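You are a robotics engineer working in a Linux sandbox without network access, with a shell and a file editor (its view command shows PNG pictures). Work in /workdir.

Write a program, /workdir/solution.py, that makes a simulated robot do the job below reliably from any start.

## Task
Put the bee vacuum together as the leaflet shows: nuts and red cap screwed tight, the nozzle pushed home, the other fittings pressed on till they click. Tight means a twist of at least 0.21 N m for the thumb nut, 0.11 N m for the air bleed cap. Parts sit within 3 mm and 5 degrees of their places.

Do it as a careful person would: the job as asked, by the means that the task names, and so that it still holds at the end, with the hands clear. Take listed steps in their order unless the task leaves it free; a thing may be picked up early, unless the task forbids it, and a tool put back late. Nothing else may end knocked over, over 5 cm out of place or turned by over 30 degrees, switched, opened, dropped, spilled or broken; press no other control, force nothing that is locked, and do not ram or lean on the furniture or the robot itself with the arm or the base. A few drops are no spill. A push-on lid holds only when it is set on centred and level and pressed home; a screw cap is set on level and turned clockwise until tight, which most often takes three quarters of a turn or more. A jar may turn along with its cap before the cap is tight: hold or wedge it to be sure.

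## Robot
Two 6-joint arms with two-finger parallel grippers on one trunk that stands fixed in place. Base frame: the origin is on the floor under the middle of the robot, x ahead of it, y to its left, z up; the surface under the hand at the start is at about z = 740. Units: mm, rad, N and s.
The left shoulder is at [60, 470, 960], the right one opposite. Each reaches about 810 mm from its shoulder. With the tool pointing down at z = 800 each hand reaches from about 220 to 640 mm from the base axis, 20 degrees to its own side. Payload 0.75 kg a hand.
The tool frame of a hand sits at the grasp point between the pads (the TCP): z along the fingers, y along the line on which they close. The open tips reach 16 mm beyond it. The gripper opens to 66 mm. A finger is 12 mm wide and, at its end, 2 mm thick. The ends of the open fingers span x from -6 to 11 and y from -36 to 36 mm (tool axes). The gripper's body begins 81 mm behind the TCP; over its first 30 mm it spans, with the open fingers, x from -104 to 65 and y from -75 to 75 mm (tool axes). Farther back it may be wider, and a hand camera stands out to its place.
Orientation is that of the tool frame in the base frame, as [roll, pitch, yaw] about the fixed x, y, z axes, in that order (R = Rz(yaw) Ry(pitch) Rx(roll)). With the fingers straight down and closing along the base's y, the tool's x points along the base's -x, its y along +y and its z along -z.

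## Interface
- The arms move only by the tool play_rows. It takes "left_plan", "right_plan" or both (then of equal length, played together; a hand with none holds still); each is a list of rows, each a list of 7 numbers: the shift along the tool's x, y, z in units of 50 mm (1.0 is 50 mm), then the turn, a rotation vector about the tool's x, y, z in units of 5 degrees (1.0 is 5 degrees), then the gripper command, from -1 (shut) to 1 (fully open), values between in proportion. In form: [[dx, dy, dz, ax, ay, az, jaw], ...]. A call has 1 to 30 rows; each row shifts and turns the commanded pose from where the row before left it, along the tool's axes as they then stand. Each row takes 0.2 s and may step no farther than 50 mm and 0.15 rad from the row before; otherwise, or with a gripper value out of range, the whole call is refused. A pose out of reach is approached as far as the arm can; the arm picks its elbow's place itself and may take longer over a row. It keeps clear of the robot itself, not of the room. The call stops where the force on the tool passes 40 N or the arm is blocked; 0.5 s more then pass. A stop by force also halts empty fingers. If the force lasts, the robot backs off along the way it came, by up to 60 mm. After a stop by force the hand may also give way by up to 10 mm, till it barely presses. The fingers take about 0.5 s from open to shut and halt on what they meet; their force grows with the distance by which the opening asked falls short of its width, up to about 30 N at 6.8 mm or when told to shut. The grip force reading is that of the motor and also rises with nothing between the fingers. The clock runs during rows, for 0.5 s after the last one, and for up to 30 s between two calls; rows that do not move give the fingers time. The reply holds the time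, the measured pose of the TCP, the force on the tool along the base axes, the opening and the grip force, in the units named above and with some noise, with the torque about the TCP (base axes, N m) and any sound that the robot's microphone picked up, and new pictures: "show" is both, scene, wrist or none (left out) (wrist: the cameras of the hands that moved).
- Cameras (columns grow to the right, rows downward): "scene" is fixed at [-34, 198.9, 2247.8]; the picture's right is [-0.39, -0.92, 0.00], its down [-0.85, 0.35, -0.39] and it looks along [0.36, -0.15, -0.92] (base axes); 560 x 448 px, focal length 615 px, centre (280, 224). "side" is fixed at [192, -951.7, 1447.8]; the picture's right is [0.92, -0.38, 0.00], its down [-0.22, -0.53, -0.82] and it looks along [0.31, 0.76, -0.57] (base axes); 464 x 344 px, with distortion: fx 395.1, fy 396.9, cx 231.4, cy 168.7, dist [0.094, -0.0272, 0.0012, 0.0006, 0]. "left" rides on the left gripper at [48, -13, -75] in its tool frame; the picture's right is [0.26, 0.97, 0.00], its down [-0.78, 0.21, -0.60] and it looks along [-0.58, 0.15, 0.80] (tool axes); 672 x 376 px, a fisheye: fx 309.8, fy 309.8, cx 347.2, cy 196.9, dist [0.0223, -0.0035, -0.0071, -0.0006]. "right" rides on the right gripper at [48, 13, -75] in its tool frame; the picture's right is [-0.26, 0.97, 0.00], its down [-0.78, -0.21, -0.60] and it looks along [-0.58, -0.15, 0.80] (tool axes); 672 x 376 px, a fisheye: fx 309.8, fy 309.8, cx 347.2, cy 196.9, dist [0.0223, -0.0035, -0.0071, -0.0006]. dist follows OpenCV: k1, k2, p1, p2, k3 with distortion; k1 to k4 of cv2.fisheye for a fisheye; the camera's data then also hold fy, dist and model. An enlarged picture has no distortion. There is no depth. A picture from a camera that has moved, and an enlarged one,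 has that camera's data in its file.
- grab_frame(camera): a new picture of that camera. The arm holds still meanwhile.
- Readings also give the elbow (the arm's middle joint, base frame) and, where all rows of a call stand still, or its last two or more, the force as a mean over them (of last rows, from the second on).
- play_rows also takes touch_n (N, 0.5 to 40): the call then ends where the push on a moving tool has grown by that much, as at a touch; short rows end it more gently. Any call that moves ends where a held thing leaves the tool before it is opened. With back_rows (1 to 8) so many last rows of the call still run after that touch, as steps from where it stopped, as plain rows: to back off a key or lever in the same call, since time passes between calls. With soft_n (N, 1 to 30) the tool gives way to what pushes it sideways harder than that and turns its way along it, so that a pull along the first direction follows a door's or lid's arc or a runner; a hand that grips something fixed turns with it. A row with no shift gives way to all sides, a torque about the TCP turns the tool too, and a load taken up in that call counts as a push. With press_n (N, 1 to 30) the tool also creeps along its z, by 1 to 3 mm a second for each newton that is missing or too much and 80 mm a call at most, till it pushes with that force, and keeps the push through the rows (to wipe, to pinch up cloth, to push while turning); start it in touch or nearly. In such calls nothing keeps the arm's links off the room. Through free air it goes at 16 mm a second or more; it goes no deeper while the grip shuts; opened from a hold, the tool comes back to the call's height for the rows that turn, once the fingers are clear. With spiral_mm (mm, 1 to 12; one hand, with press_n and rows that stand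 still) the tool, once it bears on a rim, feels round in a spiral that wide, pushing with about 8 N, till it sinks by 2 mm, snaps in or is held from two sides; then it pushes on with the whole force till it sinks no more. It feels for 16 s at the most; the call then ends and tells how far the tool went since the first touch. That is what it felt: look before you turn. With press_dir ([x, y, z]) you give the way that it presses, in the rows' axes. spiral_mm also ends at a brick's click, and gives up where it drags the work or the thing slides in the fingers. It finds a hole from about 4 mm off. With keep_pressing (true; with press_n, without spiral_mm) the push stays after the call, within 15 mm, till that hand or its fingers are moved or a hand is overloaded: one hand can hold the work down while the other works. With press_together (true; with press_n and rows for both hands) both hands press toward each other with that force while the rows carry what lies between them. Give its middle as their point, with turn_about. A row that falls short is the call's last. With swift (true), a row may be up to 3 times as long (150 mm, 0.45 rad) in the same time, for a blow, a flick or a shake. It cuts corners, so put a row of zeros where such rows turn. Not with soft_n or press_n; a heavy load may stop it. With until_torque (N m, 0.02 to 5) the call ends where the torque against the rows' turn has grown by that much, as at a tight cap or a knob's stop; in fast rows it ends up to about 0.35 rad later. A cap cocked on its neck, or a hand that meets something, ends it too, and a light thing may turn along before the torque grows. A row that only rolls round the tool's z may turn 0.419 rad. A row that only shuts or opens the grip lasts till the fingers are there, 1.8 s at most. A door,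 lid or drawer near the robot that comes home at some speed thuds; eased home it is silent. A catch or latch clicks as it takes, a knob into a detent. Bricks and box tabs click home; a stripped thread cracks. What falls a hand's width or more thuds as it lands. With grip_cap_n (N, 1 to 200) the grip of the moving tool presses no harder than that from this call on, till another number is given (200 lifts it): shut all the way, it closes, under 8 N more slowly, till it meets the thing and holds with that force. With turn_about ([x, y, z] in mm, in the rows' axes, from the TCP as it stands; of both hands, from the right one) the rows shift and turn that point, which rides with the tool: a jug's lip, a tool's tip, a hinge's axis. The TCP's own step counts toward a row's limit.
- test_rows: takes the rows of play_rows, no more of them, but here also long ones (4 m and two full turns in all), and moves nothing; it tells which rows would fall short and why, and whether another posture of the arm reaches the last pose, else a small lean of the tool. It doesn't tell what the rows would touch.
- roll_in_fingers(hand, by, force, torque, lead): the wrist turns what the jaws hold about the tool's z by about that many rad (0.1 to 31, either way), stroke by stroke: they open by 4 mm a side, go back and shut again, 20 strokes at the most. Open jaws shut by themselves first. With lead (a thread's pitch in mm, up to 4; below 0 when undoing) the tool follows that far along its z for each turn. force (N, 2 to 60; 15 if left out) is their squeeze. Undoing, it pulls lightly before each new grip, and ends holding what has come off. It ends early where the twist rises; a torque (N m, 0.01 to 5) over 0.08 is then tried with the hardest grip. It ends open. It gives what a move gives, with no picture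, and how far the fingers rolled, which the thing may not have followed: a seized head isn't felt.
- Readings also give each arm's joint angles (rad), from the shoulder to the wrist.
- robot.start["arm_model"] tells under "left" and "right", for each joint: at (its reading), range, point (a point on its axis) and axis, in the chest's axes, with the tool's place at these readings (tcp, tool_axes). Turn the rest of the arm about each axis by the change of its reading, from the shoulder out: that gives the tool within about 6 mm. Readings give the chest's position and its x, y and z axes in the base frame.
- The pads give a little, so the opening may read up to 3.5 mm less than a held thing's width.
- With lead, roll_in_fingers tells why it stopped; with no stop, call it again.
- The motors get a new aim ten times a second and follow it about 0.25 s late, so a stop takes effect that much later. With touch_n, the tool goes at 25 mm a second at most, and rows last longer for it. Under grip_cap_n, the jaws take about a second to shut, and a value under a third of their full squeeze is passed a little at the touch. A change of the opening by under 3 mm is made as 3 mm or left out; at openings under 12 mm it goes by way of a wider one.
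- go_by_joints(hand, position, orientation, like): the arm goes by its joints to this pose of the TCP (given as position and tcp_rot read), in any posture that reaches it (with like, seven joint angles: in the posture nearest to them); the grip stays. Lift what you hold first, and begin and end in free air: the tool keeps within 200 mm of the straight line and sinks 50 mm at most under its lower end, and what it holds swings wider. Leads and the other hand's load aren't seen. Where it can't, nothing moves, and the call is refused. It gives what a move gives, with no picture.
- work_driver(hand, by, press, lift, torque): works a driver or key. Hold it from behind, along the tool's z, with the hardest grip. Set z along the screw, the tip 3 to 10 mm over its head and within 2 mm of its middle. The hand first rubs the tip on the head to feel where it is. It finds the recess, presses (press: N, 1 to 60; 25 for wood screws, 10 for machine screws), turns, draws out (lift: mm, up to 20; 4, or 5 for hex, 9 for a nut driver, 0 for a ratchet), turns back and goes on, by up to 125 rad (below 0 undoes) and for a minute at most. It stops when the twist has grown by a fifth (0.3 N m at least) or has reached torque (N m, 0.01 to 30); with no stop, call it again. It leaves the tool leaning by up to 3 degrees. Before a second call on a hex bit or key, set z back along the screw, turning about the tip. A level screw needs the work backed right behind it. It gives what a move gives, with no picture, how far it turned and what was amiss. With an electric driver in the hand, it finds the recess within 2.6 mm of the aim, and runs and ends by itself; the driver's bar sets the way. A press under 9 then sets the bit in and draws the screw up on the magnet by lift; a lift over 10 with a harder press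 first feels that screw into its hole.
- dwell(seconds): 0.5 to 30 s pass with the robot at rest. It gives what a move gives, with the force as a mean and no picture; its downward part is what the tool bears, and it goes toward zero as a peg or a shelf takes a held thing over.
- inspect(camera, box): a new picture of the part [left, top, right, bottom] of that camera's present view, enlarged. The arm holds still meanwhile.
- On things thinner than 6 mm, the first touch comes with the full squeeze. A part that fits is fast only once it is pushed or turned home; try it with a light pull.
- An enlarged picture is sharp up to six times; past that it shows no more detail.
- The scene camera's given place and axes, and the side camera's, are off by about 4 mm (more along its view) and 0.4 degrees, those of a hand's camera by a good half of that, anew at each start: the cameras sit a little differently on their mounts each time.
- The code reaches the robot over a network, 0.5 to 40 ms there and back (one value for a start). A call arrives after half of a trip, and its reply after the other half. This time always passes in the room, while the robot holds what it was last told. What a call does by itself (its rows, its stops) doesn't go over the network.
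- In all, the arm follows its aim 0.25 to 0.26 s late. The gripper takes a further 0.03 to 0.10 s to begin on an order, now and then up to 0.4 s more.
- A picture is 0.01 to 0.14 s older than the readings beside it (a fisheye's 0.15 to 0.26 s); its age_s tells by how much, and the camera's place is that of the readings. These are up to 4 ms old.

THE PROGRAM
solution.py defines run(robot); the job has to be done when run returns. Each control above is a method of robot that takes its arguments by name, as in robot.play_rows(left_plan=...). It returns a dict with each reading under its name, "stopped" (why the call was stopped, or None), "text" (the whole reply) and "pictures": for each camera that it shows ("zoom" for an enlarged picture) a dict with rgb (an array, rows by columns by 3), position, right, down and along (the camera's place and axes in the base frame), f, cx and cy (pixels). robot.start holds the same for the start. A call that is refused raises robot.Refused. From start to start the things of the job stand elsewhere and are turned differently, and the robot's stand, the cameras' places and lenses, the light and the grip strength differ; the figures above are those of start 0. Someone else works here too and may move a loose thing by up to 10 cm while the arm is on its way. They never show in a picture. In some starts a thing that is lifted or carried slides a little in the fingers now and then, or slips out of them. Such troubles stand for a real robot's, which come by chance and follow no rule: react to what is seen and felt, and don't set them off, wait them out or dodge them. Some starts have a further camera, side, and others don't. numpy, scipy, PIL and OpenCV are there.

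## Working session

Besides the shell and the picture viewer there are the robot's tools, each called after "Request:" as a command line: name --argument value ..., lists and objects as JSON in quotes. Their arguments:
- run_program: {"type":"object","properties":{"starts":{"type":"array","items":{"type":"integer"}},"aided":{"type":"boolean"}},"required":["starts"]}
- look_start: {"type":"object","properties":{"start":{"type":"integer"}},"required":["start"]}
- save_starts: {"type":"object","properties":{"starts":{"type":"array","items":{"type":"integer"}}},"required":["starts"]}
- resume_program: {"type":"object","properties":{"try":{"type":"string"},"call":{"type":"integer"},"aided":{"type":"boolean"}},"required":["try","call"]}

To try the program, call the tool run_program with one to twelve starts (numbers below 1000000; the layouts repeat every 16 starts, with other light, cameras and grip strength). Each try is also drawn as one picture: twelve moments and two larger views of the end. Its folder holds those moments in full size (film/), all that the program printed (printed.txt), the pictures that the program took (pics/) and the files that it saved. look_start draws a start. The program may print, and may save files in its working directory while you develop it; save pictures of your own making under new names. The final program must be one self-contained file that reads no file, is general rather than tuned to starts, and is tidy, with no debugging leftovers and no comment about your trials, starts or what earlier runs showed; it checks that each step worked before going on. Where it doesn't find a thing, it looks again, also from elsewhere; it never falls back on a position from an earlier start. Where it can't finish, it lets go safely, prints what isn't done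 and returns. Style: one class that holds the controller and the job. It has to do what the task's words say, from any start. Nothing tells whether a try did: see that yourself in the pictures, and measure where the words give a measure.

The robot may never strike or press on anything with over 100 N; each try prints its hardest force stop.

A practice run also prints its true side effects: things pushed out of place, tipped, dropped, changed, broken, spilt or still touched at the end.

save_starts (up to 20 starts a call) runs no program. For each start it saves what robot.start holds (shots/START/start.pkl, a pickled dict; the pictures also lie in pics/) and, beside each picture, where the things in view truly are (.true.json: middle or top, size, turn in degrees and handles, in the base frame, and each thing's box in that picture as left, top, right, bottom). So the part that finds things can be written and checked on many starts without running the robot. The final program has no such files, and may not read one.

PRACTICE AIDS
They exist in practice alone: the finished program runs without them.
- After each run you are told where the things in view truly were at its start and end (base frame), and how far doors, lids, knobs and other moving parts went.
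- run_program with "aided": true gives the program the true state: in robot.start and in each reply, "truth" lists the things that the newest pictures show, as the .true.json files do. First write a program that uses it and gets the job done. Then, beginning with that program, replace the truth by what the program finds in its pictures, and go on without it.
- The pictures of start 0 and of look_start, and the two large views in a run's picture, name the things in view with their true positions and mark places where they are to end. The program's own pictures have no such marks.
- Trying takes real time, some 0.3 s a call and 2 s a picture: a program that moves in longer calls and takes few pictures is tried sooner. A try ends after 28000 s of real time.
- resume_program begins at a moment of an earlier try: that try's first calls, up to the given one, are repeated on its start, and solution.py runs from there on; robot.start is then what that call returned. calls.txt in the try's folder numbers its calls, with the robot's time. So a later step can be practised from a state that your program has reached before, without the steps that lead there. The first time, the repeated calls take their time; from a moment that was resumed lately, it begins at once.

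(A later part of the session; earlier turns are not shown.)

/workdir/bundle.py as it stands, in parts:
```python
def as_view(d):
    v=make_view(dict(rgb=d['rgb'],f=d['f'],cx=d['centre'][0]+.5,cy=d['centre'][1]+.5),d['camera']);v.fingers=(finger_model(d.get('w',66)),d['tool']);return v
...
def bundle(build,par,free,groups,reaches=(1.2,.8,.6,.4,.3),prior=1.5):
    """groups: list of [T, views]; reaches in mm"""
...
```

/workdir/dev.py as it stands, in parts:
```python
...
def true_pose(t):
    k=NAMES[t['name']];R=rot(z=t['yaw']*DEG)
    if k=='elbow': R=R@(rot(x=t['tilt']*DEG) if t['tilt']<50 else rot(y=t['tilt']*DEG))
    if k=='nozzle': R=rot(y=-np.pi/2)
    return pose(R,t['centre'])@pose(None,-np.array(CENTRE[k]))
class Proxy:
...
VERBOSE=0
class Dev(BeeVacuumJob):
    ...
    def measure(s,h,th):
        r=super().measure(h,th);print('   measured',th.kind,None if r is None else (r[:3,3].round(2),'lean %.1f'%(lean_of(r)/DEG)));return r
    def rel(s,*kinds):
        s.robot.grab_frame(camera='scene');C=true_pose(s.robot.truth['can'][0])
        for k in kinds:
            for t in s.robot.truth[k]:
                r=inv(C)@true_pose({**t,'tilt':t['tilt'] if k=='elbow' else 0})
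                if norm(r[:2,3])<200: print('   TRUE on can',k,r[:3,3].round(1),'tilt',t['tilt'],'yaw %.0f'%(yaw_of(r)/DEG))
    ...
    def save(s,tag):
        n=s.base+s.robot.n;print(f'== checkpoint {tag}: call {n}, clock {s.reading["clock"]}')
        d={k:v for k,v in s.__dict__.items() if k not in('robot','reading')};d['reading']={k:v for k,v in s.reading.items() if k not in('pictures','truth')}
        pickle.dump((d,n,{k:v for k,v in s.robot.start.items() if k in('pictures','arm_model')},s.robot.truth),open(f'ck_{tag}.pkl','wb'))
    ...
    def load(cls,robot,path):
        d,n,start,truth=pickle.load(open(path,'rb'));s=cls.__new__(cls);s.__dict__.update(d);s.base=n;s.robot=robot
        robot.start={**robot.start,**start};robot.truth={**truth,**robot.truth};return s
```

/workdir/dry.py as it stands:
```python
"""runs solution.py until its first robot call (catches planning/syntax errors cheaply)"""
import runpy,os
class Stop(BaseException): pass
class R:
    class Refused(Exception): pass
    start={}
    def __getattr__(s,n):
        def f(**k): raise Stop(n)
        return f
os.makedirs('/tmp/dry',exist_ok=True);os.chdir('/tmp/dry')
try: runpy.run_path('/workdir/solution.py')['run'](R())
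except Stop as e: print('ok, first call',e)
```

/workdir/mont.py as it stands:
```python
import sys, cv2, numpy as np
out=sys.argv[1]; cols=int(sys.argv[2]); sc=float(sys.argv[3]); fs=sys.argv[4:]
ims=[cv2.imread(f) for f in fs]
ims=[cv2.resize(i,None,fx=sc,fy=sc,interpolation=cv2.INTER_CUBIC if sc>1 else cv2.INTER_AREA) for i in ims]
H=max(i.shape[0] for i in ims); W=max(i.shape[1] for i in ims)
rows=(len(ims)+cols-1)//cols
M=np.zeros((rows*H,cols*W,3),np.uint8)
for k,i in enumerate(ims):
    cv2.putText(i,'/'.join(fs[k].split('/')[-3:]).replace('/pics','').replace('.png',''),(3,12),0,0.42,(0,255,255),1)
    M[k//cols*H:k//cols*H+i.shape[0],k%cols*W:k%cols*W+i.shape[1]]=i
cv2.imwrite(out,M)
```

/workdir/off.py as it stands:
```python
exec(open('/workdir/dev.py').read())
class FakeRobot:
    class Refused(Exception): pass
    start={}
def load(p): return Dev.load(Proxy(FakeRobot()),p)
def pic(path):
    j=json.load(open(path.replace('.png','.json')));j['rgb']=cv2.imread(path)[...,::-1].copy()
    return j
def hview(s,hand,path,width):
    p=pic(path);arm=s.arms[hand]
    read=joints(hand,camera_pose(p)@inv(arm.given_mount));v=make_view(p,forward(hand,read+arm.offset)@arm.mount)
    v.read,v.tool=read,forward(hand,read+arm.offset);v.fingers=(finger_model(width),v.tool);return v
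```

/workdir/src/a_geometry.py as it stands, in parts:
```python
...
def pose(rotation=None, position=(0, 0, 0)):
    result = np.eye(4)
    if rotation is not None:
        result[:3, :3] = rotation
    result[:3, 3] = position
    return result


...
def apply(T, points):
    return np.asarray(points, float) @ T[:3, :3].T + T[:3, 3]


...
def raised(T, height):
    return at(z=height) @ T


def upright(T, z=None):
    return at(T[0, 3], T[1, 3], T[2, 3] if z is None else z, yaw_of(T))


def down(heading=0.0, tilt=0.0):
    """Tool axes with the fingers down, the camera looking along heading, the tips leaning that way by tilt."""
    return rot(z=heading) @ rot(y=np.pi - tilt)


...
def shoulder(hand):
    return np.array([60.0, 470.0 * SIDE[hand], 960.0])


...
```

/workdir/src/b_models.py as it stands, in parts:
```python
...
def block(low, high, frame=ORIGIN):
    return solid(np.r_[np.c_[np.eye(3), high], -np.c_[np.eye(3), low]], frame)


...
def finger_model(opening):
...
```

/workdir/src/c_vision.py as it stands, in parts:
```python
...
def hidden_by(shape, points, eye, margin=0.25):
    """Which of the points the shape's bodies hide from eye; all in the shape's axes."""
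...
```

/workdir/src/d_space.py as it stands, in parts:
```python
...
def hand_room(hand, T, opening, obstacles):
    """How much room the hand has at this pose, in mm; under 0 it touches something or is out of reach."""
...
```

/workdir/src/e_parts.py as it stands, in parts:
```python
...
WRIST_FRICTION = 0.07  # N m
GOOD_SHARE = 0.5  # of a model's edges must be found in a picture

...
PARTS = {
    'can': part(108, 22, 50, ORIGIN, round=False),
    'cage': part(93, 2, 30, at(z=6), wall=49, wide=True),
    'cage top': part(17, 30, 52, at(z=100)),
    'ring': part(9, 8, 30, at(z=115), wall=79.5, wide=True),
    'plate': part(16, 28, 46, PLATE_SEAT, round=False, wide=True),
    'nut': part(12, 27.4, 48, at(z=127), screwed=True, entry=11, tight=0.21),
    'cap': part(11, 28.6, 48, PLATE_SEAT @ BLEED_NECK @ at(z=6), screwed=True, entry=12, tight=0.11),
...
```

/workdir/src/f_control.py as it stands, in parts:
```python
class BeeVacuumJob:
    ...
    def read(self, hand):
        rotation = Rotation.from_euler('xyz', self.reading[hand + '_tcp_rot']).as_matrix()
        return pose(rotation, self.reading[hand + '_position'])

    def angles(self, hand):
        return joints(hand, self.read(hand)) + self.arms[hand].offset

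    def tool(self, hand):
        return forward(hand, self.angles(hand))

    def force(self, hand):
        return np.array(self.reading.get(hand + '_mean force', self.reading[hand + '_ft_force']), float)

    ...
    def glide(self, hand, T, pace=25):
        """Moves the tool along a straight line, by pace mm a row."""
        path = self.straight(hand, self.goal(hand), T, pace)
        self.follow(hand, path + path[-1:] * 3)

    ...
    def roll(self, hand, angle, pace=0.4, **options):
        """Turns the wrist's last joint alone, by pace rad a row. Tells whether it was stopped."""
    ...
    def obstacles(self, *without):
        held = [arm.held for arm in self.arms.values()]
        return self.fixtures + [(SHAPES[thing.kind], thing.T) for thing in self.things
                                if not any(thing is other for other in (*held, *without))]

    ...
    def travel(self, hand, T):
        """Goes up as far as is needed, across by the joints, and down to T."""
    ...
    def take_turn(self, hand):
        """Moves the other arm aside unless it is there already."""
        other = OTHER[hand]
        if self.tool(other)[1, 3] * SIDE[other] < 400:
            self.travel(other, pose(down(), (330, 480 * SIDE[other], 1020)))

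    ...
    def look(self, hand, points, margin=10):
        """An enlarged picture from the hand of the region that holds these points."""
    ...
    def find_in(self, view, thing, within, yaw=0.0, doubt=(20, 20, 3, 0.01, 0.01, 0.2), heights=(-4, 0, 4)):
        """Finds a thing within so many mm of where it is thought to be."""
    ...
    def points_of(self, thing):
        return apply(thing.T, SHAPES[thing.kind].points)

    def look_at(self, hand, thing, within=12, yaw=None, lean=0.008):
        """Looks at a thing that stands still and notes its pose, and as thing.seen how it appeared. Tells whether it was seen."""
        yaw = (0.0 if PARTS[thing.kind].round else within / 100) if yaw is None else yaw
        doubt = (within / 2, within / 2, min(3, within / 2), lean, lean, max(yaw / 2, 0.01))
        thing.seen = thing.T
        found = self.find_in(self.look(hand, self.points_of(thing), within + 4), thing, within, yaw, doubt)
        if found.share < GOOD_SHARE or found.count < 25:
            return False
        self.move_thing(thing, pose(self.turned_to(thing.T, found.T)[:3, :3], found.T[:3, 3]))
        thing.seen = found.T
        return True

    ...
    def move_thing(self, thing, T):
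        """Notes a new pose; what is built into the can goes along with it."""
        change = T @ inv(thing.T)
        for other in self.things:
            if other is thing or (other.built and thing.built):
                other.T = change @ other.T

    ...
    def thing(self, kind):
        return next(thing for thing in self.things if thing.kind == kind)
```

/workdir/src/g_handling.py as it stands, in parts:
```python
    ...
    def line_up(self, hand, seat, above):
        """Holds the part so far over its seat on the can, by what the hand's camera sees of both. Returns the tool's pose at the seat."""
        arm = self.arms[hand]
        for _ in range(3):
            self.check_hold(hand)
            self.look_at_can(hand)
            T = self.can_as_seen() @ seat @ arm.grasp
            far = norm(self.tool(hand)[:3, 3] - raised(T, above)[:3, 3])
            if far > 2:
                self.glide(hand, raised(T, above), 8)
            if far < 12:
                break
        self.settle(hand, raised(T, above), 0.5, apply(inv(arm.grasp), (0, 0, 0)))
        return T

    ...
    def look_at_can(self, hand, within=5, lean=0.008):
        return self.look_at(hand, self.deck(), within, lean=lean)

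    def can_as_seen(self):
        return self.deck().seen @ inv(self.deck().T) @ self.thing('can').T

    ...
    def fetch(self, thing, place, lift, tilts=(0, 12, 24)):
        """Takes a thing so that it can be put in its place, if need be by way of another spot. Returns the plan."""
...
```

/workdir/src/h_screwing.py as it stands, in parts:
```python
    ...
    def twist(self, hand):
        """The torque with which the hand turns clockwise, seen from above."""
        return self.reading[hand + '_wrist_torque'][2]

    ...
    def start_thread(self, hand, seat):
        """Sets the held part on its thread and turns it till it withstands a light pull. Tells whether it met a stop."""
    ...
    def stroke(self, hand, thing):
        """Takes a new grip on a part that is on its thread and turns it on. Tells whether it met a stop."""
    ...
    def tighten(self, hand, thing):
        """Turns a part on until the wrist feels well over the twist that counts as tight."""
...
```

Request:
resume_program --try "032_start4" --call 567 --aided true

```text
start 4: the program ran to its end; ended at 1102 s after 146 calls; force stops 0; side effects: bv nut3 is still touched; picture: runs/033_start4/film.png
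truly, at the start (base frame, mm): vacuum can middle [392.0, -127.0, 808.0], turned -173.0 degrees; mesh catch cage middle [659.0, 71.0, 790.0], turned -175.0 degrees; seal ring middle [392.0, 157.0, 744.0], turned -83.0 degrees; vacuum top plate middle [388.0, -362.0, 753.0], turned -87.0 degrees; fan filter middle [411.0, 303.0, 749.0], turned 109.0 degrees; suction nozzle middle [450.0, -534.0, 765.0], turned -90.0 degrees; catch cage top middle [570.0, 236.0, 751.0], turned -72.0 degrees; thumb nut middle [527.0, 50.0, 748.0], turned 92.0 degrees; thumb nut middle [456.0, 396.0, 748.0], turned -51.0 degrees; thumb nut middle [268.0, 64.0, 748.0], turned -101.0 degrees; air bleed cap middle [554.0, 350.0, 748.0], turned -16.0 degrees; fan motor middle [684.0, -578.0, 777.0], turned 127.0 degrees; exhaust muffler middle [356.0, -574.0, 753.0], turned -10.0 degrees; battery pack middle [583.0, -134.0, 765.0], turned -6.0 degrees; inlet elbow middle [524.0, -667.0, 761.0], turned 33.0 degrees
truly, at the end (base frame, mm): vacuum can middle [409.0, 119.0, 809.0], turned -3.0 degrees; seal ring middle [410.0, 105.0, 860.0], turned 72.0 degrees; vacuum top plate middle [411.0, 119.0, 877.0], turned -4.0 degrees; fan filter middle [411.0, 303.0, 749.0], turned 109.0 degrees; suction nozzle middle [450.0, -534.0, 765.0], turned -90.0 degrees; catch cage top middle [409.0, 105.0, 852.0], turned 42.0 degrees; thumb nut middle [415.0, 203.0, 878.0], turned 147.0 degrees; thumb nut middle [315.0, 78.0, 878.0], turned -104.0 degrees; thumb nut middle [499.0, 67.0, 877.0], turned 94.0 degrees; air bleed cap middle [554.0, 350.0, 748.0], turned -16.0 degrees; fan motor middle [684.0, -578.0, 777.0], turned 127.0 degrees; exhaust muffler middle [356.0, -574.0, 753.0], turned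 -10.0 degrees; battery pack middle [583.0, -134.0, 765.0], turned -6.0 degrees; inlet elbow middle [524.0, -667.0, 761.0], turned 33.0 degrees; hose clips tin middle [840.0, 310.0, 765.0], turned -102.0 degrees
9. ] tilt 0 yaw 150
   TRUE on can nut [-92.  -33.9 131. ] tilt 0 yaw -110
   TRUE on can nut [ 91.9 -33.1 131. ] tilt 0 yaw 23
   TRUE on can plate [  0.5   0.9 123.8] tilt 1 yaw 0
   TRUE on can ring [  1.9   0.  116. ] tilt 0 yaw 76
933.6
  [66 play_rows] stopped in row 8 (left hand): the torque grew by the amount asked; the commanded pose is now the measured one
     q5 -1.08 twist 0.23
     q5 -0.98 twist 0.26
     q5 -0.89 twist 0.22
     q5 -0.78 twist 0.25
     q5 -0.68 twist 0.13
     q5 -0.61 twist 0.49
   TRUE on can nut [  1.2  98.9 129. ] tilt 0 yaw 150
   TRUE on can nut [-91.9 -31.6 129. ] tilt 0 yaw -101
   TRUE on can nut [ 92.8 -33.6 131. ] tilt 0 yaw 23
   TRUE on can plate [  1.6   1.3 122.8] tilt 0 yaw -1
   TRUE on can ring [  1.9   0.  115. ] tilt 0 yaw 75
1005.1
  [97 play_rows] stopped in row 23 (left hand): the torque grew by the amount asked; the commanded pose is now the measured one
     q5 2.47 twist 0.29
     q5 2.57 twist 0.27
     q5 2.68 twist 0.2
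     q5 2.79 twist 0.01
     q5 2.88 twist 0.09
  [110 play_rows] stopped in row 2 (left hand): the torque grew by the amount asked; the commanded pose is now the measured one
     q5 -2.66 twist 0.26
     q5 -2.57 twist 0.4
   TRUE on can nut [ -0.1  98.5 129. ] tilt 0 yaw 150
   TRUE on can nut [-92.2 -32.9 129. ] tilt 0 yaw -101
   TRUE on can nut [ 91.7 -33.7 129. ] tilt 0 yaw 135
   TRUE on can plate [  0.4   0.9 122.8] tilt 0 yaw 0
   TRUE on can ring [  1.3  -0.3 115. ] tilt 0 yaw 76
1066.4
== checkpoint tight: call 683, clock 1066.4
  [129 play_rows] stopped in row 3 (left hand): the torque grew by the amount asked; the commanded pose is now the measured one
q5 -2.56 0.29 [ 0.79 -1.51  2.12]
q5 -2.43 0.46 [ 2.17 -3.22  2.65]
q5 -2.27 0.41 [ 5.23 -6.52  4.65]
q5 -2.09 0.12 [-2.88  1.81 -0.7 ]
q5 -1.96 0.29 [-1.61 -0.44  0.18]
q5 -1.83 0.49 [-3.56  0.28 -0.17]
q5 -1.69 0.66 [-2.35 -1.47  1.81]
q5 -1.55 0.69 [-1.22 -2.97  3.55]
q5 -1.35 0.14 [-0.67 -2.21  6.79]
q5 -1.19 0.13 [-4.72  0.92  1.48]
q5 -1.08 0.52 [-1.9  -3.28  4.13]
q5 -0.93 0.45 [-5.53 -0.65 -1.34]
q5 -0.73 0.05 [-6.32  2.11  1.34]
q5 -0.59 0.11 [-2.65 -1.09  5.2 ]
q5 -0.46 0.25 [-7.44  1.87  0.37]
  [145 play_rows] stopped in row 4 (left hand): the held thing left the tool; the commanded pose is now the measured one
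q5 -0.28 0.02 [-7.5  4.6  1.8]
   TRUE on can nut [  1.6  97.7 129. ] tilt 1 yaw 150
   TRUE on can nut [-91.7 -32.4 129. ] tilt 1 yaw -101
   TRUE on can nut [ 92.6 -33.7 128. ] tilt 1 yaw 97
-3.0
```

```bash
cd /workdir; head -50 runs/033_start4/printed.txt | cut -c1-110
```

```text
  [29 play_rows] stopped in row 23 (left hand): the torque grew by the amount asked; the commanded pose is now
     q5 2.52 twist 0.27
     q5 2.61 twist 0.32
     q5 2.70 twist 0.45
   TRUE on can nut [ -0.1  98.5 129. ] tilt 0 yaw 150
   TRUE on can nut [-92.  -33.9 131. ] tilt 0 yaw -110
   TRUE on can nut [ 91.9 -33.1 131. ] tilt 0 yaw 23
   TRUE on can plate [  0.5   0.9 123.8] tilt 1 yaw 0
   TRUE on can ring [  1.9   0.  116. ] tilt 0 yaw 76
933.6
  [66 play_rows] stopped in row 8 (left hand): the torque grew by the amount asked; the commanded pose is now 
     q5 -1.08 twist 0.23
     q5 -0.98 twist 0.26
     q5 -0.89 twist 0.22
     q5 -0.78 twist 0.25
     q5 -0.68 twist 0.13
     q5 -0.61 twist 0.49
   TRUE on can nut [  1.2  98.9 129. ] tilt 0 yaw 150
   TRUE on can nut [-91.9 -31.6 129. ] tilt 0 yaw -101
   TRUE on can nut [ 92.8 -33.6 131. ] tilt 0 yaw 23
   TRUE on can plate [  1.6   1.3 122.8] tilt 0 yaw -1
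   TRUE on can ring [  1.9   0.  115. ] tilt 0 yaw 75
1005.1
  [97 play_rows] stopped in row 23 (left hand): the torque grew by the amount asked; the commanded pose is now
     q5 2.47 twist 0.29
     q5 2.57 twist 0.27
     q5 2.68 twist 0.2
     q5 2.79 twist 0.01
     q5 2.88 twist 0.09
  [110 play_rows] stopped in row 2 (left hand): the torque grew by the amount asked; the commanded pose is now
     q5 -2.66 twist 0.26
     q5 -2.57 twist 0.4
   TRUE on can nut [ -0.1  98.5 129. ] tilt 0 yaw 150
   TRUE on can nut [-92.2 -32.9 129. ] tilt 0 yaw -101
   TRUE on can nut [ 91.7 -33.7 129. ] tilt 0 yaw 135
   TRUE on can plate [  0.4   0.9 122.8] tilt 0 yaw 0
   TRUE on can ring [  1.3  -0.3 115. ] tilt 0 yaw 76
1066.4
== checkpoint tight: call 683, clock 1066.4
  [129 play_rows] stopped in row 3 (left hand): the torque grew by the amount asked; the commanded pose is now
q5 -2.56 0.29 [ 0.79 -1.51  2.12]
q5 -2.43 0.46 [ 2.17 -3.22  2.65]
q5 -2.27 0.41 [ 5.23 -6.52  4.65]
q5 -2.09 0.12 [-2.88  1.81 -0.7 ]
q5 -1.96 0.29 [-1.61 -0.44  0.18]
q5 -1.83 0.49 [-3.56  0.28 -0.17]
q5 -1.69 0.66 [-2.35 -1.47  1.81]
q5 -1.55 0.69 [-1.22 -2.97  3.55]
q5 -1.35 0.14 [-0.67 -2.21  6.79]
q5 -1.19 0.13 [-4.72  0.92  1.48]
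```

```bash
cd /workdir
sed -i "s/'nut': part(12, 27.4, 48, at(z=127), screwed=True, entry=11/'nut': part(11, 27.4, 48, at(z=129), screwed=True, entry=9/" src/e_parts.py
cat > solution.py <<'EOF'
exec(open('/workdir/dev.py').read())
def run(robot):
    global VERBOSE
    s=Dev.load(Proxy(robot),'/workdir/runs/033_start4/ck_tight.pkl');VERBOSE=0
    can=s.thing('can');th=s.thing('cap');seat=PARTS['cap'].seat
    p=s.fetch(th,can.T@seat,33,(0,));h=p.hand;seat=inv(can.T)@p.end
    print(s.start_thread(h,seat));s.rel('cap');print('clock',s.reading['clock'])
    s.tighten(h,th);s.rel('cap');s.glide(h,raised(s.tool(h),40));s.measure(h,th)
    s.save('cap')
    s.glide(h,raised(s.tool(h),-40));s.stroke(h,th)
    for k in range(10):
        s.roll(h,.1,.05);print('q5 %.2f'%s.angles(h)[5],s.twist(h),s.force(h))
    s.rel('cap');print(s.robot.truth['can'][0]['yaw'])
EOF
python dry.py
```

```text
 take cap left at [554.78 354.71] tilt 0 clock 1066.4
ok, first call play_rows
```

Request:
resume_program --try "033_start4" --call 683 --aided true

```text
start 4: the program crashed; ended at 1104 s after 24 calls; force stops 1, the hardest at 47 N; side effects: bv bleed is still touched; bv lid is still touched; picture: runs/034_start4/film.png
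truly, at the start (base frame, mm): vacuum can middle [392.0, -127.0, 808.0], turned -173.0 degrees; mesh catch cage middle [659.0, 71.0, 790.0], turned -175.0 degrees; seal ring middle [392.0, 157.0, 744.0], turned -83.0 degrees; vacuum top plate middle [388.0, -362.0, 753.0], turned -87.0 degrees; fan filter middle [411.0, 303.0, 749.0], turned 109.0 degrees; suction nozzle middle [450.0, -534.0, 765.0], turned -90.0 degrees; catch cage top middle [570.0, 236.0, 751.0], turned -72.0 degrees; thumb nut middle [527.0, 50.0, 748.0], turned 92.0 degrees; thumb nut middle [456.0, 396.0, 748.0], turned -51.0 degrees; thumb nut middle [268.0, 64.0, 748.0], turned -101.0 degrees; air bleed cap middle [554.0, 350.0, 748.0], turned -16.0 degrees; fan motor middle [684.0, -578.0, 777.0], turned 127.0 degrees; exhaust muffler middle [356.0, -574.0, 753.0], turned -10.0 degrees; battery pack middle [583.0, -134.0, 765.0], turned -6.0 degrees; inlet elbow middle [524.0, -667.0, 761.0], turned 33.0 degrees
truly, at the end (base frame, mm): vacuum can middle [387.0, 90.0, 809.0], turned 26.0 degrees; mesh catch cage middle [393.0, 77.0, 796.0], turned -40.0 degrees; seal ring middle [394.0, 78.0, 859.0], turned 101.0 degrees; vacuum top plate middle [388.0, 91.0, 876.0], turned 25.0 degrees; fan filter middle [411.0, 303.0, 749.0], turned 109.0 degrees; suction nozzle middle [450.0, -534.0, 765.0], turned -90.0 degrees; catch cage top middle [393.0, 77.0, 851.0], turned 70.0 degrees; thumb nut middle [351.0, 167.0, 877.0], turned 176.0 degrees; thumb nut middle [324.0, 8.0, 878.0], turned -75.0 degrees; thumb nut middle [490.0, 88.0, 878.0], turned 161.0 degrees; air bleed cap middle [376.0, 54.0, 879.0], turned 104.0 degrees; fan motor middle [684.0, -578.0, 777.0], turned 127.0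 degrees; exhaust muffler middle [356.0, -574.0, 753.0], turned -10.0 degrees; battery pack middle [583.0, -134.0, 765.0], turned -6.0 degrees; inlet elbow middle [524.0, -667.0, 761.0], turned 33.0 degrees
 take cap left at [554.78 354.71] tilt 0 clock 1066.4
   width 27.5 grasp off [ 0.35  0.2  -0.7   0.04  0.14 -0.42]
  [15 play_rows] left hand out of reach, approached as far as the arm can: row 11 (row 11: the arm is stretched; short by 9.0 mm and 0.0 rad)
  [24 play_rows] stops so far: 1, the hardest at 47 N | stopped in row 7 (left hand): the force on the tool passed its limit at 47 N (the readings are from after the stop); the commanded pose is now the measured one
Traceback (most recent call last):
  File "solution.py", line 7, in run
    print(s.start_thread(h,seat));s.rel('cap');print('clock',s.reading['clock'])
          ~~~~~~~~~~~~~~^^^^^^^^
  File "/workdir/job.py", line 1195, in start_thread
  File "/workdir/job.py", line 1031, in line_up
  File "/workdir/job.py", line 653, in glide
  File "<string>", line 88, in follow
  File "/workdir/job.py", line 641, in follow
RuntimeError: the left arm was stopped: stopped in row 7 (left hand): the force on the tool passed its limit at 47 N (the readings are from after the stop); the commanded pose is now the measured one
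```

```bash
cd /workdir; ls runs/034_start4/ov; python mont.py v/m.png 4 0.55 $(ls runs/034_start4/ov/0*.jpg | tail -8); tail -14 runs/034_start4/calls.txt | cut -c1-200
```

```text
000.jpg
001.jpg
002.jpg
003.jpg
004.jpg
005.jpg
006.jpg
007.jpg
008.jpg
694 1085.8 s play_rows
695 1088.1 s play_rows
696 1088.1 s inspect
697 1094.8 s play_rows
698 1097.5 s play_rows
699 1097.5 s inspect
700 1097.6 s inspect
701 1100.2 s play_rows
702 1100.2 s inspect
703 1100.3 s inspect
704 1102.2 s play_rows
705 1102.2 s inspect
706 1102.3 s inspect
707 1104.3 s play_rows
```

View /workdir/v/m.png

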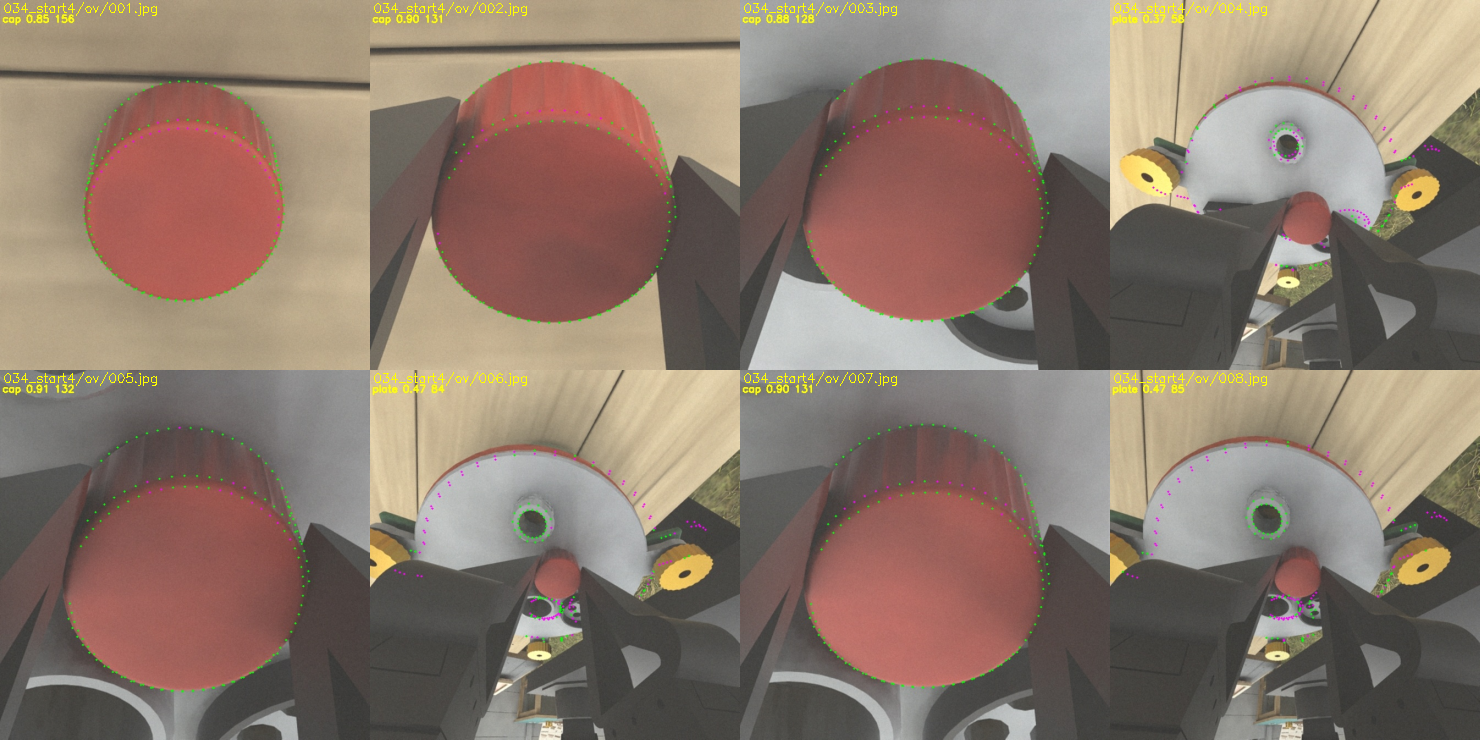

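```bash
cd /workdir; cat > t1.py <<'EOF'
exec(open('/workdir/off.py').read())
s=load('/workdir/runs/033_start4/ck_tight.pkl');os.chdir('/workdir/v')
fs=sorted(glob.glob('/workdir/runs/034_start4/pics/*zoom.png'))
out=pickle.load(open('/workdir/runs/031_start4/views.pkl','rb'));exec(open('/workdir/bundle.py').read())
def shade(v,sh):
    H,W=v.rgb.shape[:2];u,w=np.meshgrid(np.arange(0,W,4),np.arange(0,H,4));d=np.c_[(u.ravel()-v.centre[0])/v.f,(w.ravel()-v.centre[1])/v.f,np.ones(u.size)]*400
    C=inv(v.fingers[1])@v.camera;m=hidden_by(sh,apply(C,d),C[:3,3]).reshape(u.shape).astype(np.uint8)
    im=(255*(v.rgb/255)**.6).astype(np.uint8);cs,_=cv2.findContours(m,cv2.RETR_LIST,cv2.CHAIN_APPROX_NONE);cv2.drawContours(im,[c*4 for c in cs],-1,(255,0,0),1);return im
def fm(w):
    sh=finger_model(w)
    for side in(1,-1):
        y=sorted([side*(w/2+16),side*(w/2+60)]);sh.solids.append(block((-20,y[0],-85),(22,y[1],-52))[1])
    return sh
a=hview(s,'left',fs[4],27.5);b=as_view(out[3][1][0]);
c=pic('/workdir/start0/pics/000_left.png')
cv2.imwrite('m.png',np.hstack([shade(a,fm(27.5)),shade(b,fm(66)),np.vstack([(255*(c['rgb']/255)**.6).astype(np.uint8),np.zeros((296,672,3),np.uint8)])])[...,::-1])
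EOF
python t1.py
```

```text
(no output)
```

View /workdir/v/m.png

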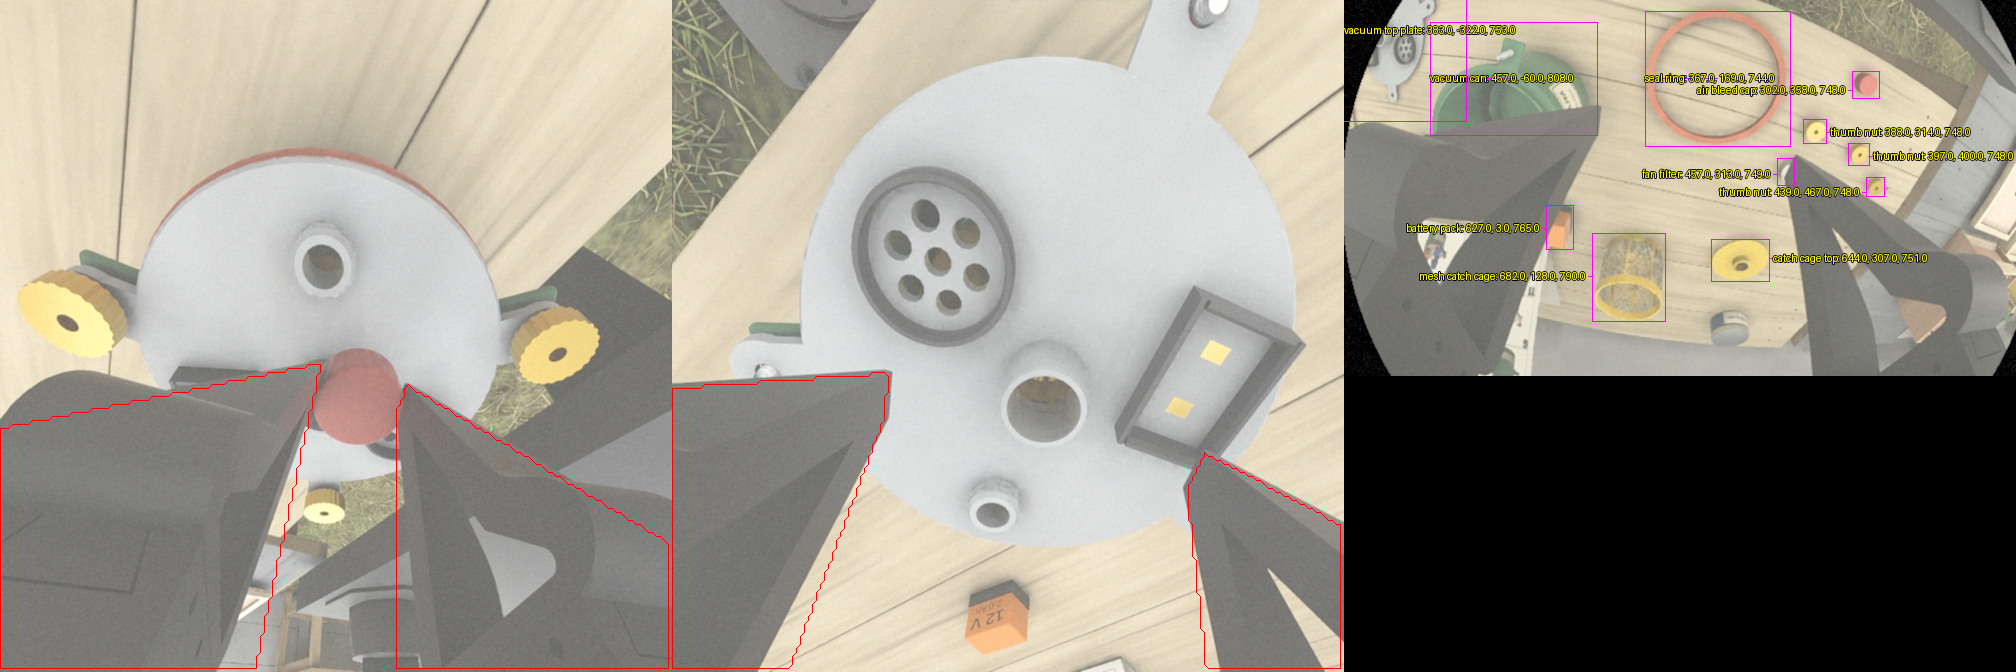

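```bash
cd /workdir; python - <<'EOF'
p='/workdir/src/f_control.py';s=open(p).read()
s=s.replace('''        found = self.find_in(self.look(hand, self.points_of(thing), within + 4), thing, within, yaw, doubt)
''','''        view = self.look(hand, self.points_of(thing), within + 4)
        found = self.find_in(view, thing, within, yaw, doubt)
        if found.share < SURE_SHARE:
            wider = self.find_in(view, thing, within + 22, yaw and yaw + 0.25, np.add(doubt, (8, 8, 1, 0, 0, yaw and 0.1)))
            found = wider if wider.share > found.share + 0.05 else found
''')
s=s.replace("if other is thing or (other.built and thing.built):","if other is thing or (other.built and thing.built and thing.kind in ('can', 'plate')):")
open(p,'w').write(s)
p='/workdir/src/e_parts.py';s=open(p).read()
s=s.replace("GOOD_SHARE = 0.5 ","SURE_SHARE = 0.72\nGOOD_SHARE = 0.5 ")
open(p,'w').write(s)
p='/workdir/src/g_handling.py';s=open(p).read()
s=s.replace('''            self.look_at_can(hand)
            T = self.can_as_seen()''','''            if not self.look_at_can(hand) and not PARTS[arm.held.kind].wide:
                raise RuntimeError('the can is not where it was seen')
            T = self.can_as_seen()''')
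open(p,'w').write(s)
EOF
cat > solution.py <<'EOF'
exec(open('/workdir/dev.py').read())
def run(robot):
    global VERBOSE
    s=Dev.load(Proxy(robot),'/workdir/runs/033_start4/ck_tight.pkl');VERBOSE=0
    can=s.thing('can');th=s.thing('cap');seat=PARTS['cap'].seat
    s.robot.grab_frame(camera='scene');s.move_thing(can,upright(true_pose(s.robot.truth['can'][0]),740))
    p=s.fetch(th,can.T@seat,33,(0,));h=p.hand;seat=inv(can.T)@p.end
    print(s.start_thread(h,seat));s.rel('cap');print('clock',s.reading['clock'])
    s.tighten(h,th);s.rel('cap');s.glide(h,raised(s.tool(h),40));s.measure(h,th)
    s.save('cap')
    s.glide(h,raised(s.tool(h),-40));s.stroke(h,th)
    for k in range(10):
        s.roll(h,.1,.05);print('q5 %.2f'%s.angles(h)[5],s.twist(h),s.force(h))
    s.rel('cap');print(s.robot.truth['can'][0]['yaw'])
EOF
python dry.py
```

```text
ok, first call grab_frame
```

Request:
resume_program --try "033_start4" --call 683 --aided true

```text
start 4: the program ran to its end; ended at 1188 s after 88 calls; force stops 0; side effects: bv bleed is still touched; picture: runs/035_start4/film.png
truly, at the start (base frame, mm): vacuum can middle [392.0, -127.0, 808.0], turned -173.0 degrees; mesh catch cage middle [659.0, 71.0, 790.0], turned -175.0 degrees; seal ring middle [392.0, 157.0, 744.0], turned -83.0 degrees; vacuum top plate middle [388.0, -362.0, 753.0], turned -87.0 degrees; fan filter middle [411.0, 303.0, 749.0], turned 109.0 degrees; suction nozzle middle [450.0, -534.0, 765.0], turned -90.0 degrees; catch cage top middle [570.0, 236.0, 751.0], turned -72.0 degrees; thumb nut middle [527.0, 50.0, 748.0], turned 92.0 degrees; thumb nut middle [456.0, 396.0, 748.0], turned -51.0 degrees; thumb nut middle [268.0, 64.0, 748.0], turned -101.0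 degrees; air bleed cap middle [554.0, 350.0, 748.0], turned -16.0 degrees; fan motor middle [684.0, -578.0, 777.0], turned 127.0 degrees; exhaust muffler middle [356.0, -574.0, 753.0], turned -10.0 degrees; battery pack middle [583.0, -134.0, 765.0], turned -6.0 degrees; inlet elbow middle [524.0, -667.0, 761.0], turned 33.0 degrees
truly, at the end (base frame, mm): vacuum can middle [395.0, 82.0, 808.0], turned 19.0 degrees; seal ring middle [401.0, 70.0, 859.0], turned 94.0 degrees; vacuum top plate middle [396.0, 83.0, 876.0], turned 18.0 degrees; fan filter middle [411.0, 303.0, 749.0], turned 109.0 degrees; suction nozzle middle [450.0, -534.0, 765.0], turned -90.0 degrees; thumb nut middle [368.0, 163.0, 877.0], turned 169.0 degrees; thumb nut middle [323.0, 9.0, 877.0], turned -82.0 degrees; thumb nut middle [498.0, 67.0, 877.0], turned 154.0 degrees; air bleed cap middle [418.0, 16.0, 877.0], turned 99.0 degrees; fan motor middle [684.0, -578.0, 777.0], turned 127.0 degrees; exhaust muffler middle [356.0, -574.0, 753.0], turned -10.0 degrees; battery pack middle [583.0, -134.0, 765.0], turned -6.0 degrees; inlet elbow middle [524.0, -667.0, 761.0], turned 33.0 degrees
 take cap left at [554.78 354.71] tilt 0 clock 1066.4
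   width 27.5 grasp off [ 0.89  0.06 -1.37 -0.54  0.32  0.4 ]
   trace [-0.15  1.    3.97] lean 21.4
False
   TRUE on can cap [ -0.7 -56.3 131. ] tilt 0 yaw 130
clock 1122.6
  [52 play_rows] stopped in row 9 (left hand): the torque grew by the amount asked; the commanded pose is now the measured one
     q5 -1.12 twist 0.19
     q5 -1.02 twist 0.2
     q5 -0.94 twist 0.29
   TRUE on can cap [  0.6 -56.3 129. ] tilt 0 yaw 93
   measured cap None
== checkpoint cap: call 744, clock 1156.8
  [77 play_rows] stopped in row 2 (left hand): the torque grew by the amount asked; the commanded pose is now the measured one
q5 -2.62 0.21 [ 0.67 -1.26  0.06]
q5 -2.53 0.21 [-4.32  4.19 -4.04]
q5 -2.45 0.34 [-5.01  4.87 -4.58]
q5 -2.35 0.38 [-4.14  2.73 -3.57]
q5 -2.23 0.24 [-0.2  -2.43  0.01]
q5 -2.14 0.29 [-4.3   2.06 -3.82]
q5 -2.01 0.14 [-3.62  1.11 -2.05]
q5 -1.94 0.34 [-3.98  1.13  3.02]
q5 -1.82 0.09 [-4.12  0.86  3.8 ]
q5 -1.73 0.14 [-5.09  0.87 -0.11]
   TRUE on can cap [  0.3 -56.4 129. ] tilt 0 yaw 80
19.0
```

```bash
cd /workdir; python mont.py v/m.png 4 0.55 $(ls runs/035_start4/ov/0*.jpg | tail -n +6 | head -12)
```

```text
(no output)
```

View /workdir/v/m.png

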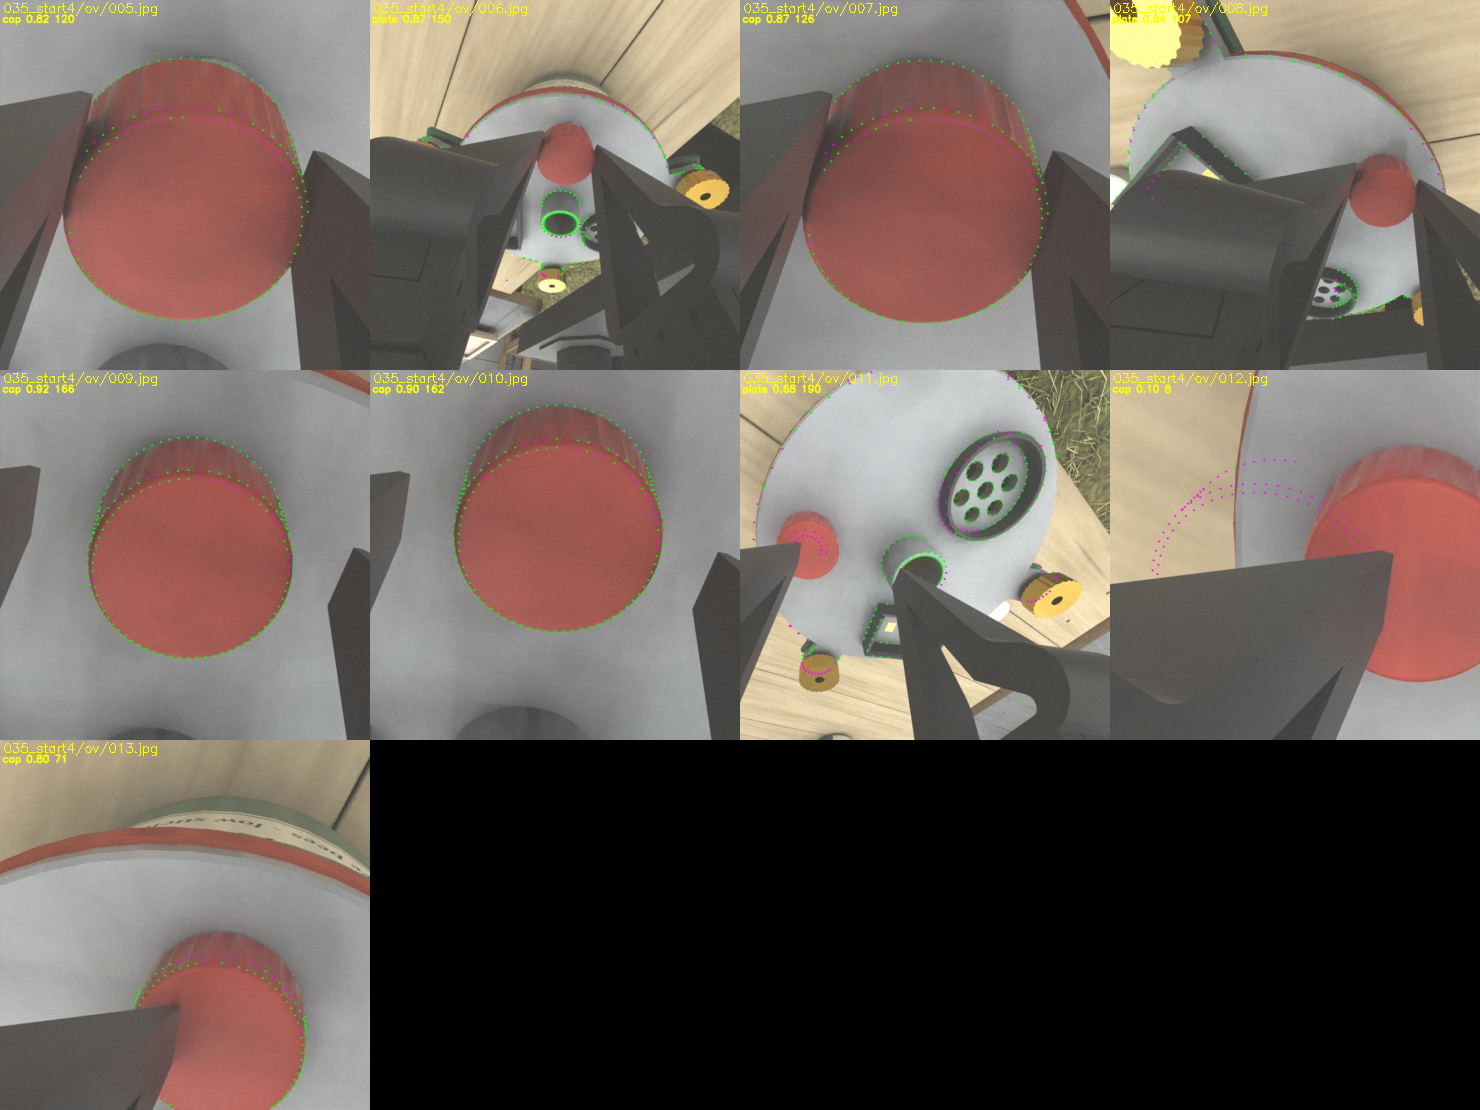

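```bash
cd /workdir
cat > solution.py <<'EOF'
exec(open('/workdir/dev.py').read())
def run(robot):
    s=Dev.load(Proxy(robot),'/workdir/runs/033_start4/ck_tight.pkl');out={}
    for kind,h in(('cap','left'),('filter','left'),('battery','right'),('muffler','right'),('nozzle','right'),('elbow','right'),('motor','right')):
        th=s.thing(kind);s.take_turn(h);s.arms[h].opening=66;sh=SHAPES[kind];P=apply(th.T,(sh.low+sh.high)/2);az=np.arctan2(*(P-shoulder(h))[1::-1]);n=0
        for turn,tilt in((0,0),(0,.45),(0,.85),(1.2,.4),(-1.2,.4),(2.4,0),(.6,.7),(-.6,.7)):
            for d in(115,135,160,200):
                d+=sh.high[2]/2;R=down(az+turn,tilt);T=pose(R,P-R@(48-.5*d,0,.866*d-75))
                if hand_room(h,T,66,s.obstacles())>22 and T[2,3]>TABLE+35: break
            else: continue
            s.travel(h,T);s.look_at(h,th,15);v=s.look(h,s.points_of(th),8)
            out.setdefault(kind,[]).append((th.T,[dict(rgb=v.rgb,f=v.f,centre=v.centre,camera=v.camera,tool=v.tool)]));n+=1
            if n==6: break
        print(kind,n)
    pickle.dump(out,open('views.pkl','wb'))
EOF
python dry.py
```

```text
ok, first call play_rows
```

Request:
resume_program --try "033_start4" --call 683

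```text
start 4: the program ran to its end; ended at 1462 s after 161 calls; force stops 0; side effects: none; picture: runs/036_start4/film.png
truly, at the start (base frame, mm): vacuum can middle [392.0, -127.0, 808.0], turned -173.0 degrees; mesh catch cage middle [659.0, 71.0, 790.0], turned -175.0 degrees; seal ring middle [392.0, 157.0, 744.0], turned -83.0 degrees; vacuum top plate middle [388.0, -362.0, 753.0], turned -87.0 degrees; fan filter middle [411.0, 303.0, 749.0], turned 109.0 degrees; suction nozzle middle [450.0, -534.0, 765.0], turned -90.0 degrees; catch cage top middle [570.0, 236.0, 751.0], turned -72.0 degrees; thumb nut middle [527.0, 50.0, 748.0], turned 92.0 degrees; thumb nut middle [456.0, 396.0, 748.0], turned -51.0 degrees; thumb nut middle [268.0, 64.0, 748.0], turned -101.0 degrees; air bleed cap middle [554.0, 350.0, 748.0], turned -16.0 degrees; fan motor middle [684.0, -578.0, 777.0], turned 127.0 degrees; exhaust muffler middle [356.0, -574.0, 753.0], turned -10.0 degrees; battery pack middle [583.0, -134.0, 765.0], turned -6.0 degrees; inlet elbow middle [524.0, -667.0, 761.0], turned 33.0 degrees
truly, at the end (base frame, mm): vacuum can middle [391.0, 88.0, 808.0], turned 28.0 degrees; seal ring middle [399.0, 77.0, 859.0], turned 104.0 degrees; vacuum top plate middle [392.0, 89.0, 876.0], turned 28.0 degrees; fan filter middle [411.0, 303.0, 749.0], turned 109.0 degrees; suction nozzle middle [450.0, -534.0, 765.0], turned -90.0 degrees; catch cage top middle [397.0, 76.0, 851.0], turned 73.0 degrees; thumb nut middle [351.0, 163.0, 877.0], turned 178.0 degrees; thumb nut middle [332.0, 4.0, 877.0], turned -73.0 degrees; thumb nut middle [494.0, 90.0, 877.0], turned 163.0 degrees; air bleed cap middle [554.0, 350.0, 748.0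], turned -16.0 degrees; fan motor middle [684.0, -578.0, 777.0], turned 127.0 degrees; exhaust muffler middle [356.0, -574.0, 753.0], turned -10.0 degrees; battery pack middle [583.0, -134.0, 765.0], turned -6.0 degrees; inlet elbow middle [524.0, -667.0, 761.0], turned 33.0 degrees; bee vacuum leaflet middle [818.0, -306.0, 873.0], turned -92.0 degrees
cap 6
filter 6
battery 6
muffler 6
nozzle 6
elbow 6
motor 6
```

```bash
cd /workdir; cat > t1.py <<'EOF'
exec(open('/workdir/off.py').read())
out=pickle.load(open('/workdir/runs/036_start4/views.pkl','rb'))
rows=[]
for k,l in out.items():
    ims=[cv2.resize(vs[0]['rgb'],(260,260),interpolation=cv2.INTER_AREA) for T,vs in l];ims+=[ims[0]*0]*(6-len(ims));rows.append(np.hstack(ims))
cv2.imwrite('v/m.png',np.vstack(rows)[...,::-1])
EOF
python t1.py
```

```text
(no output)
```

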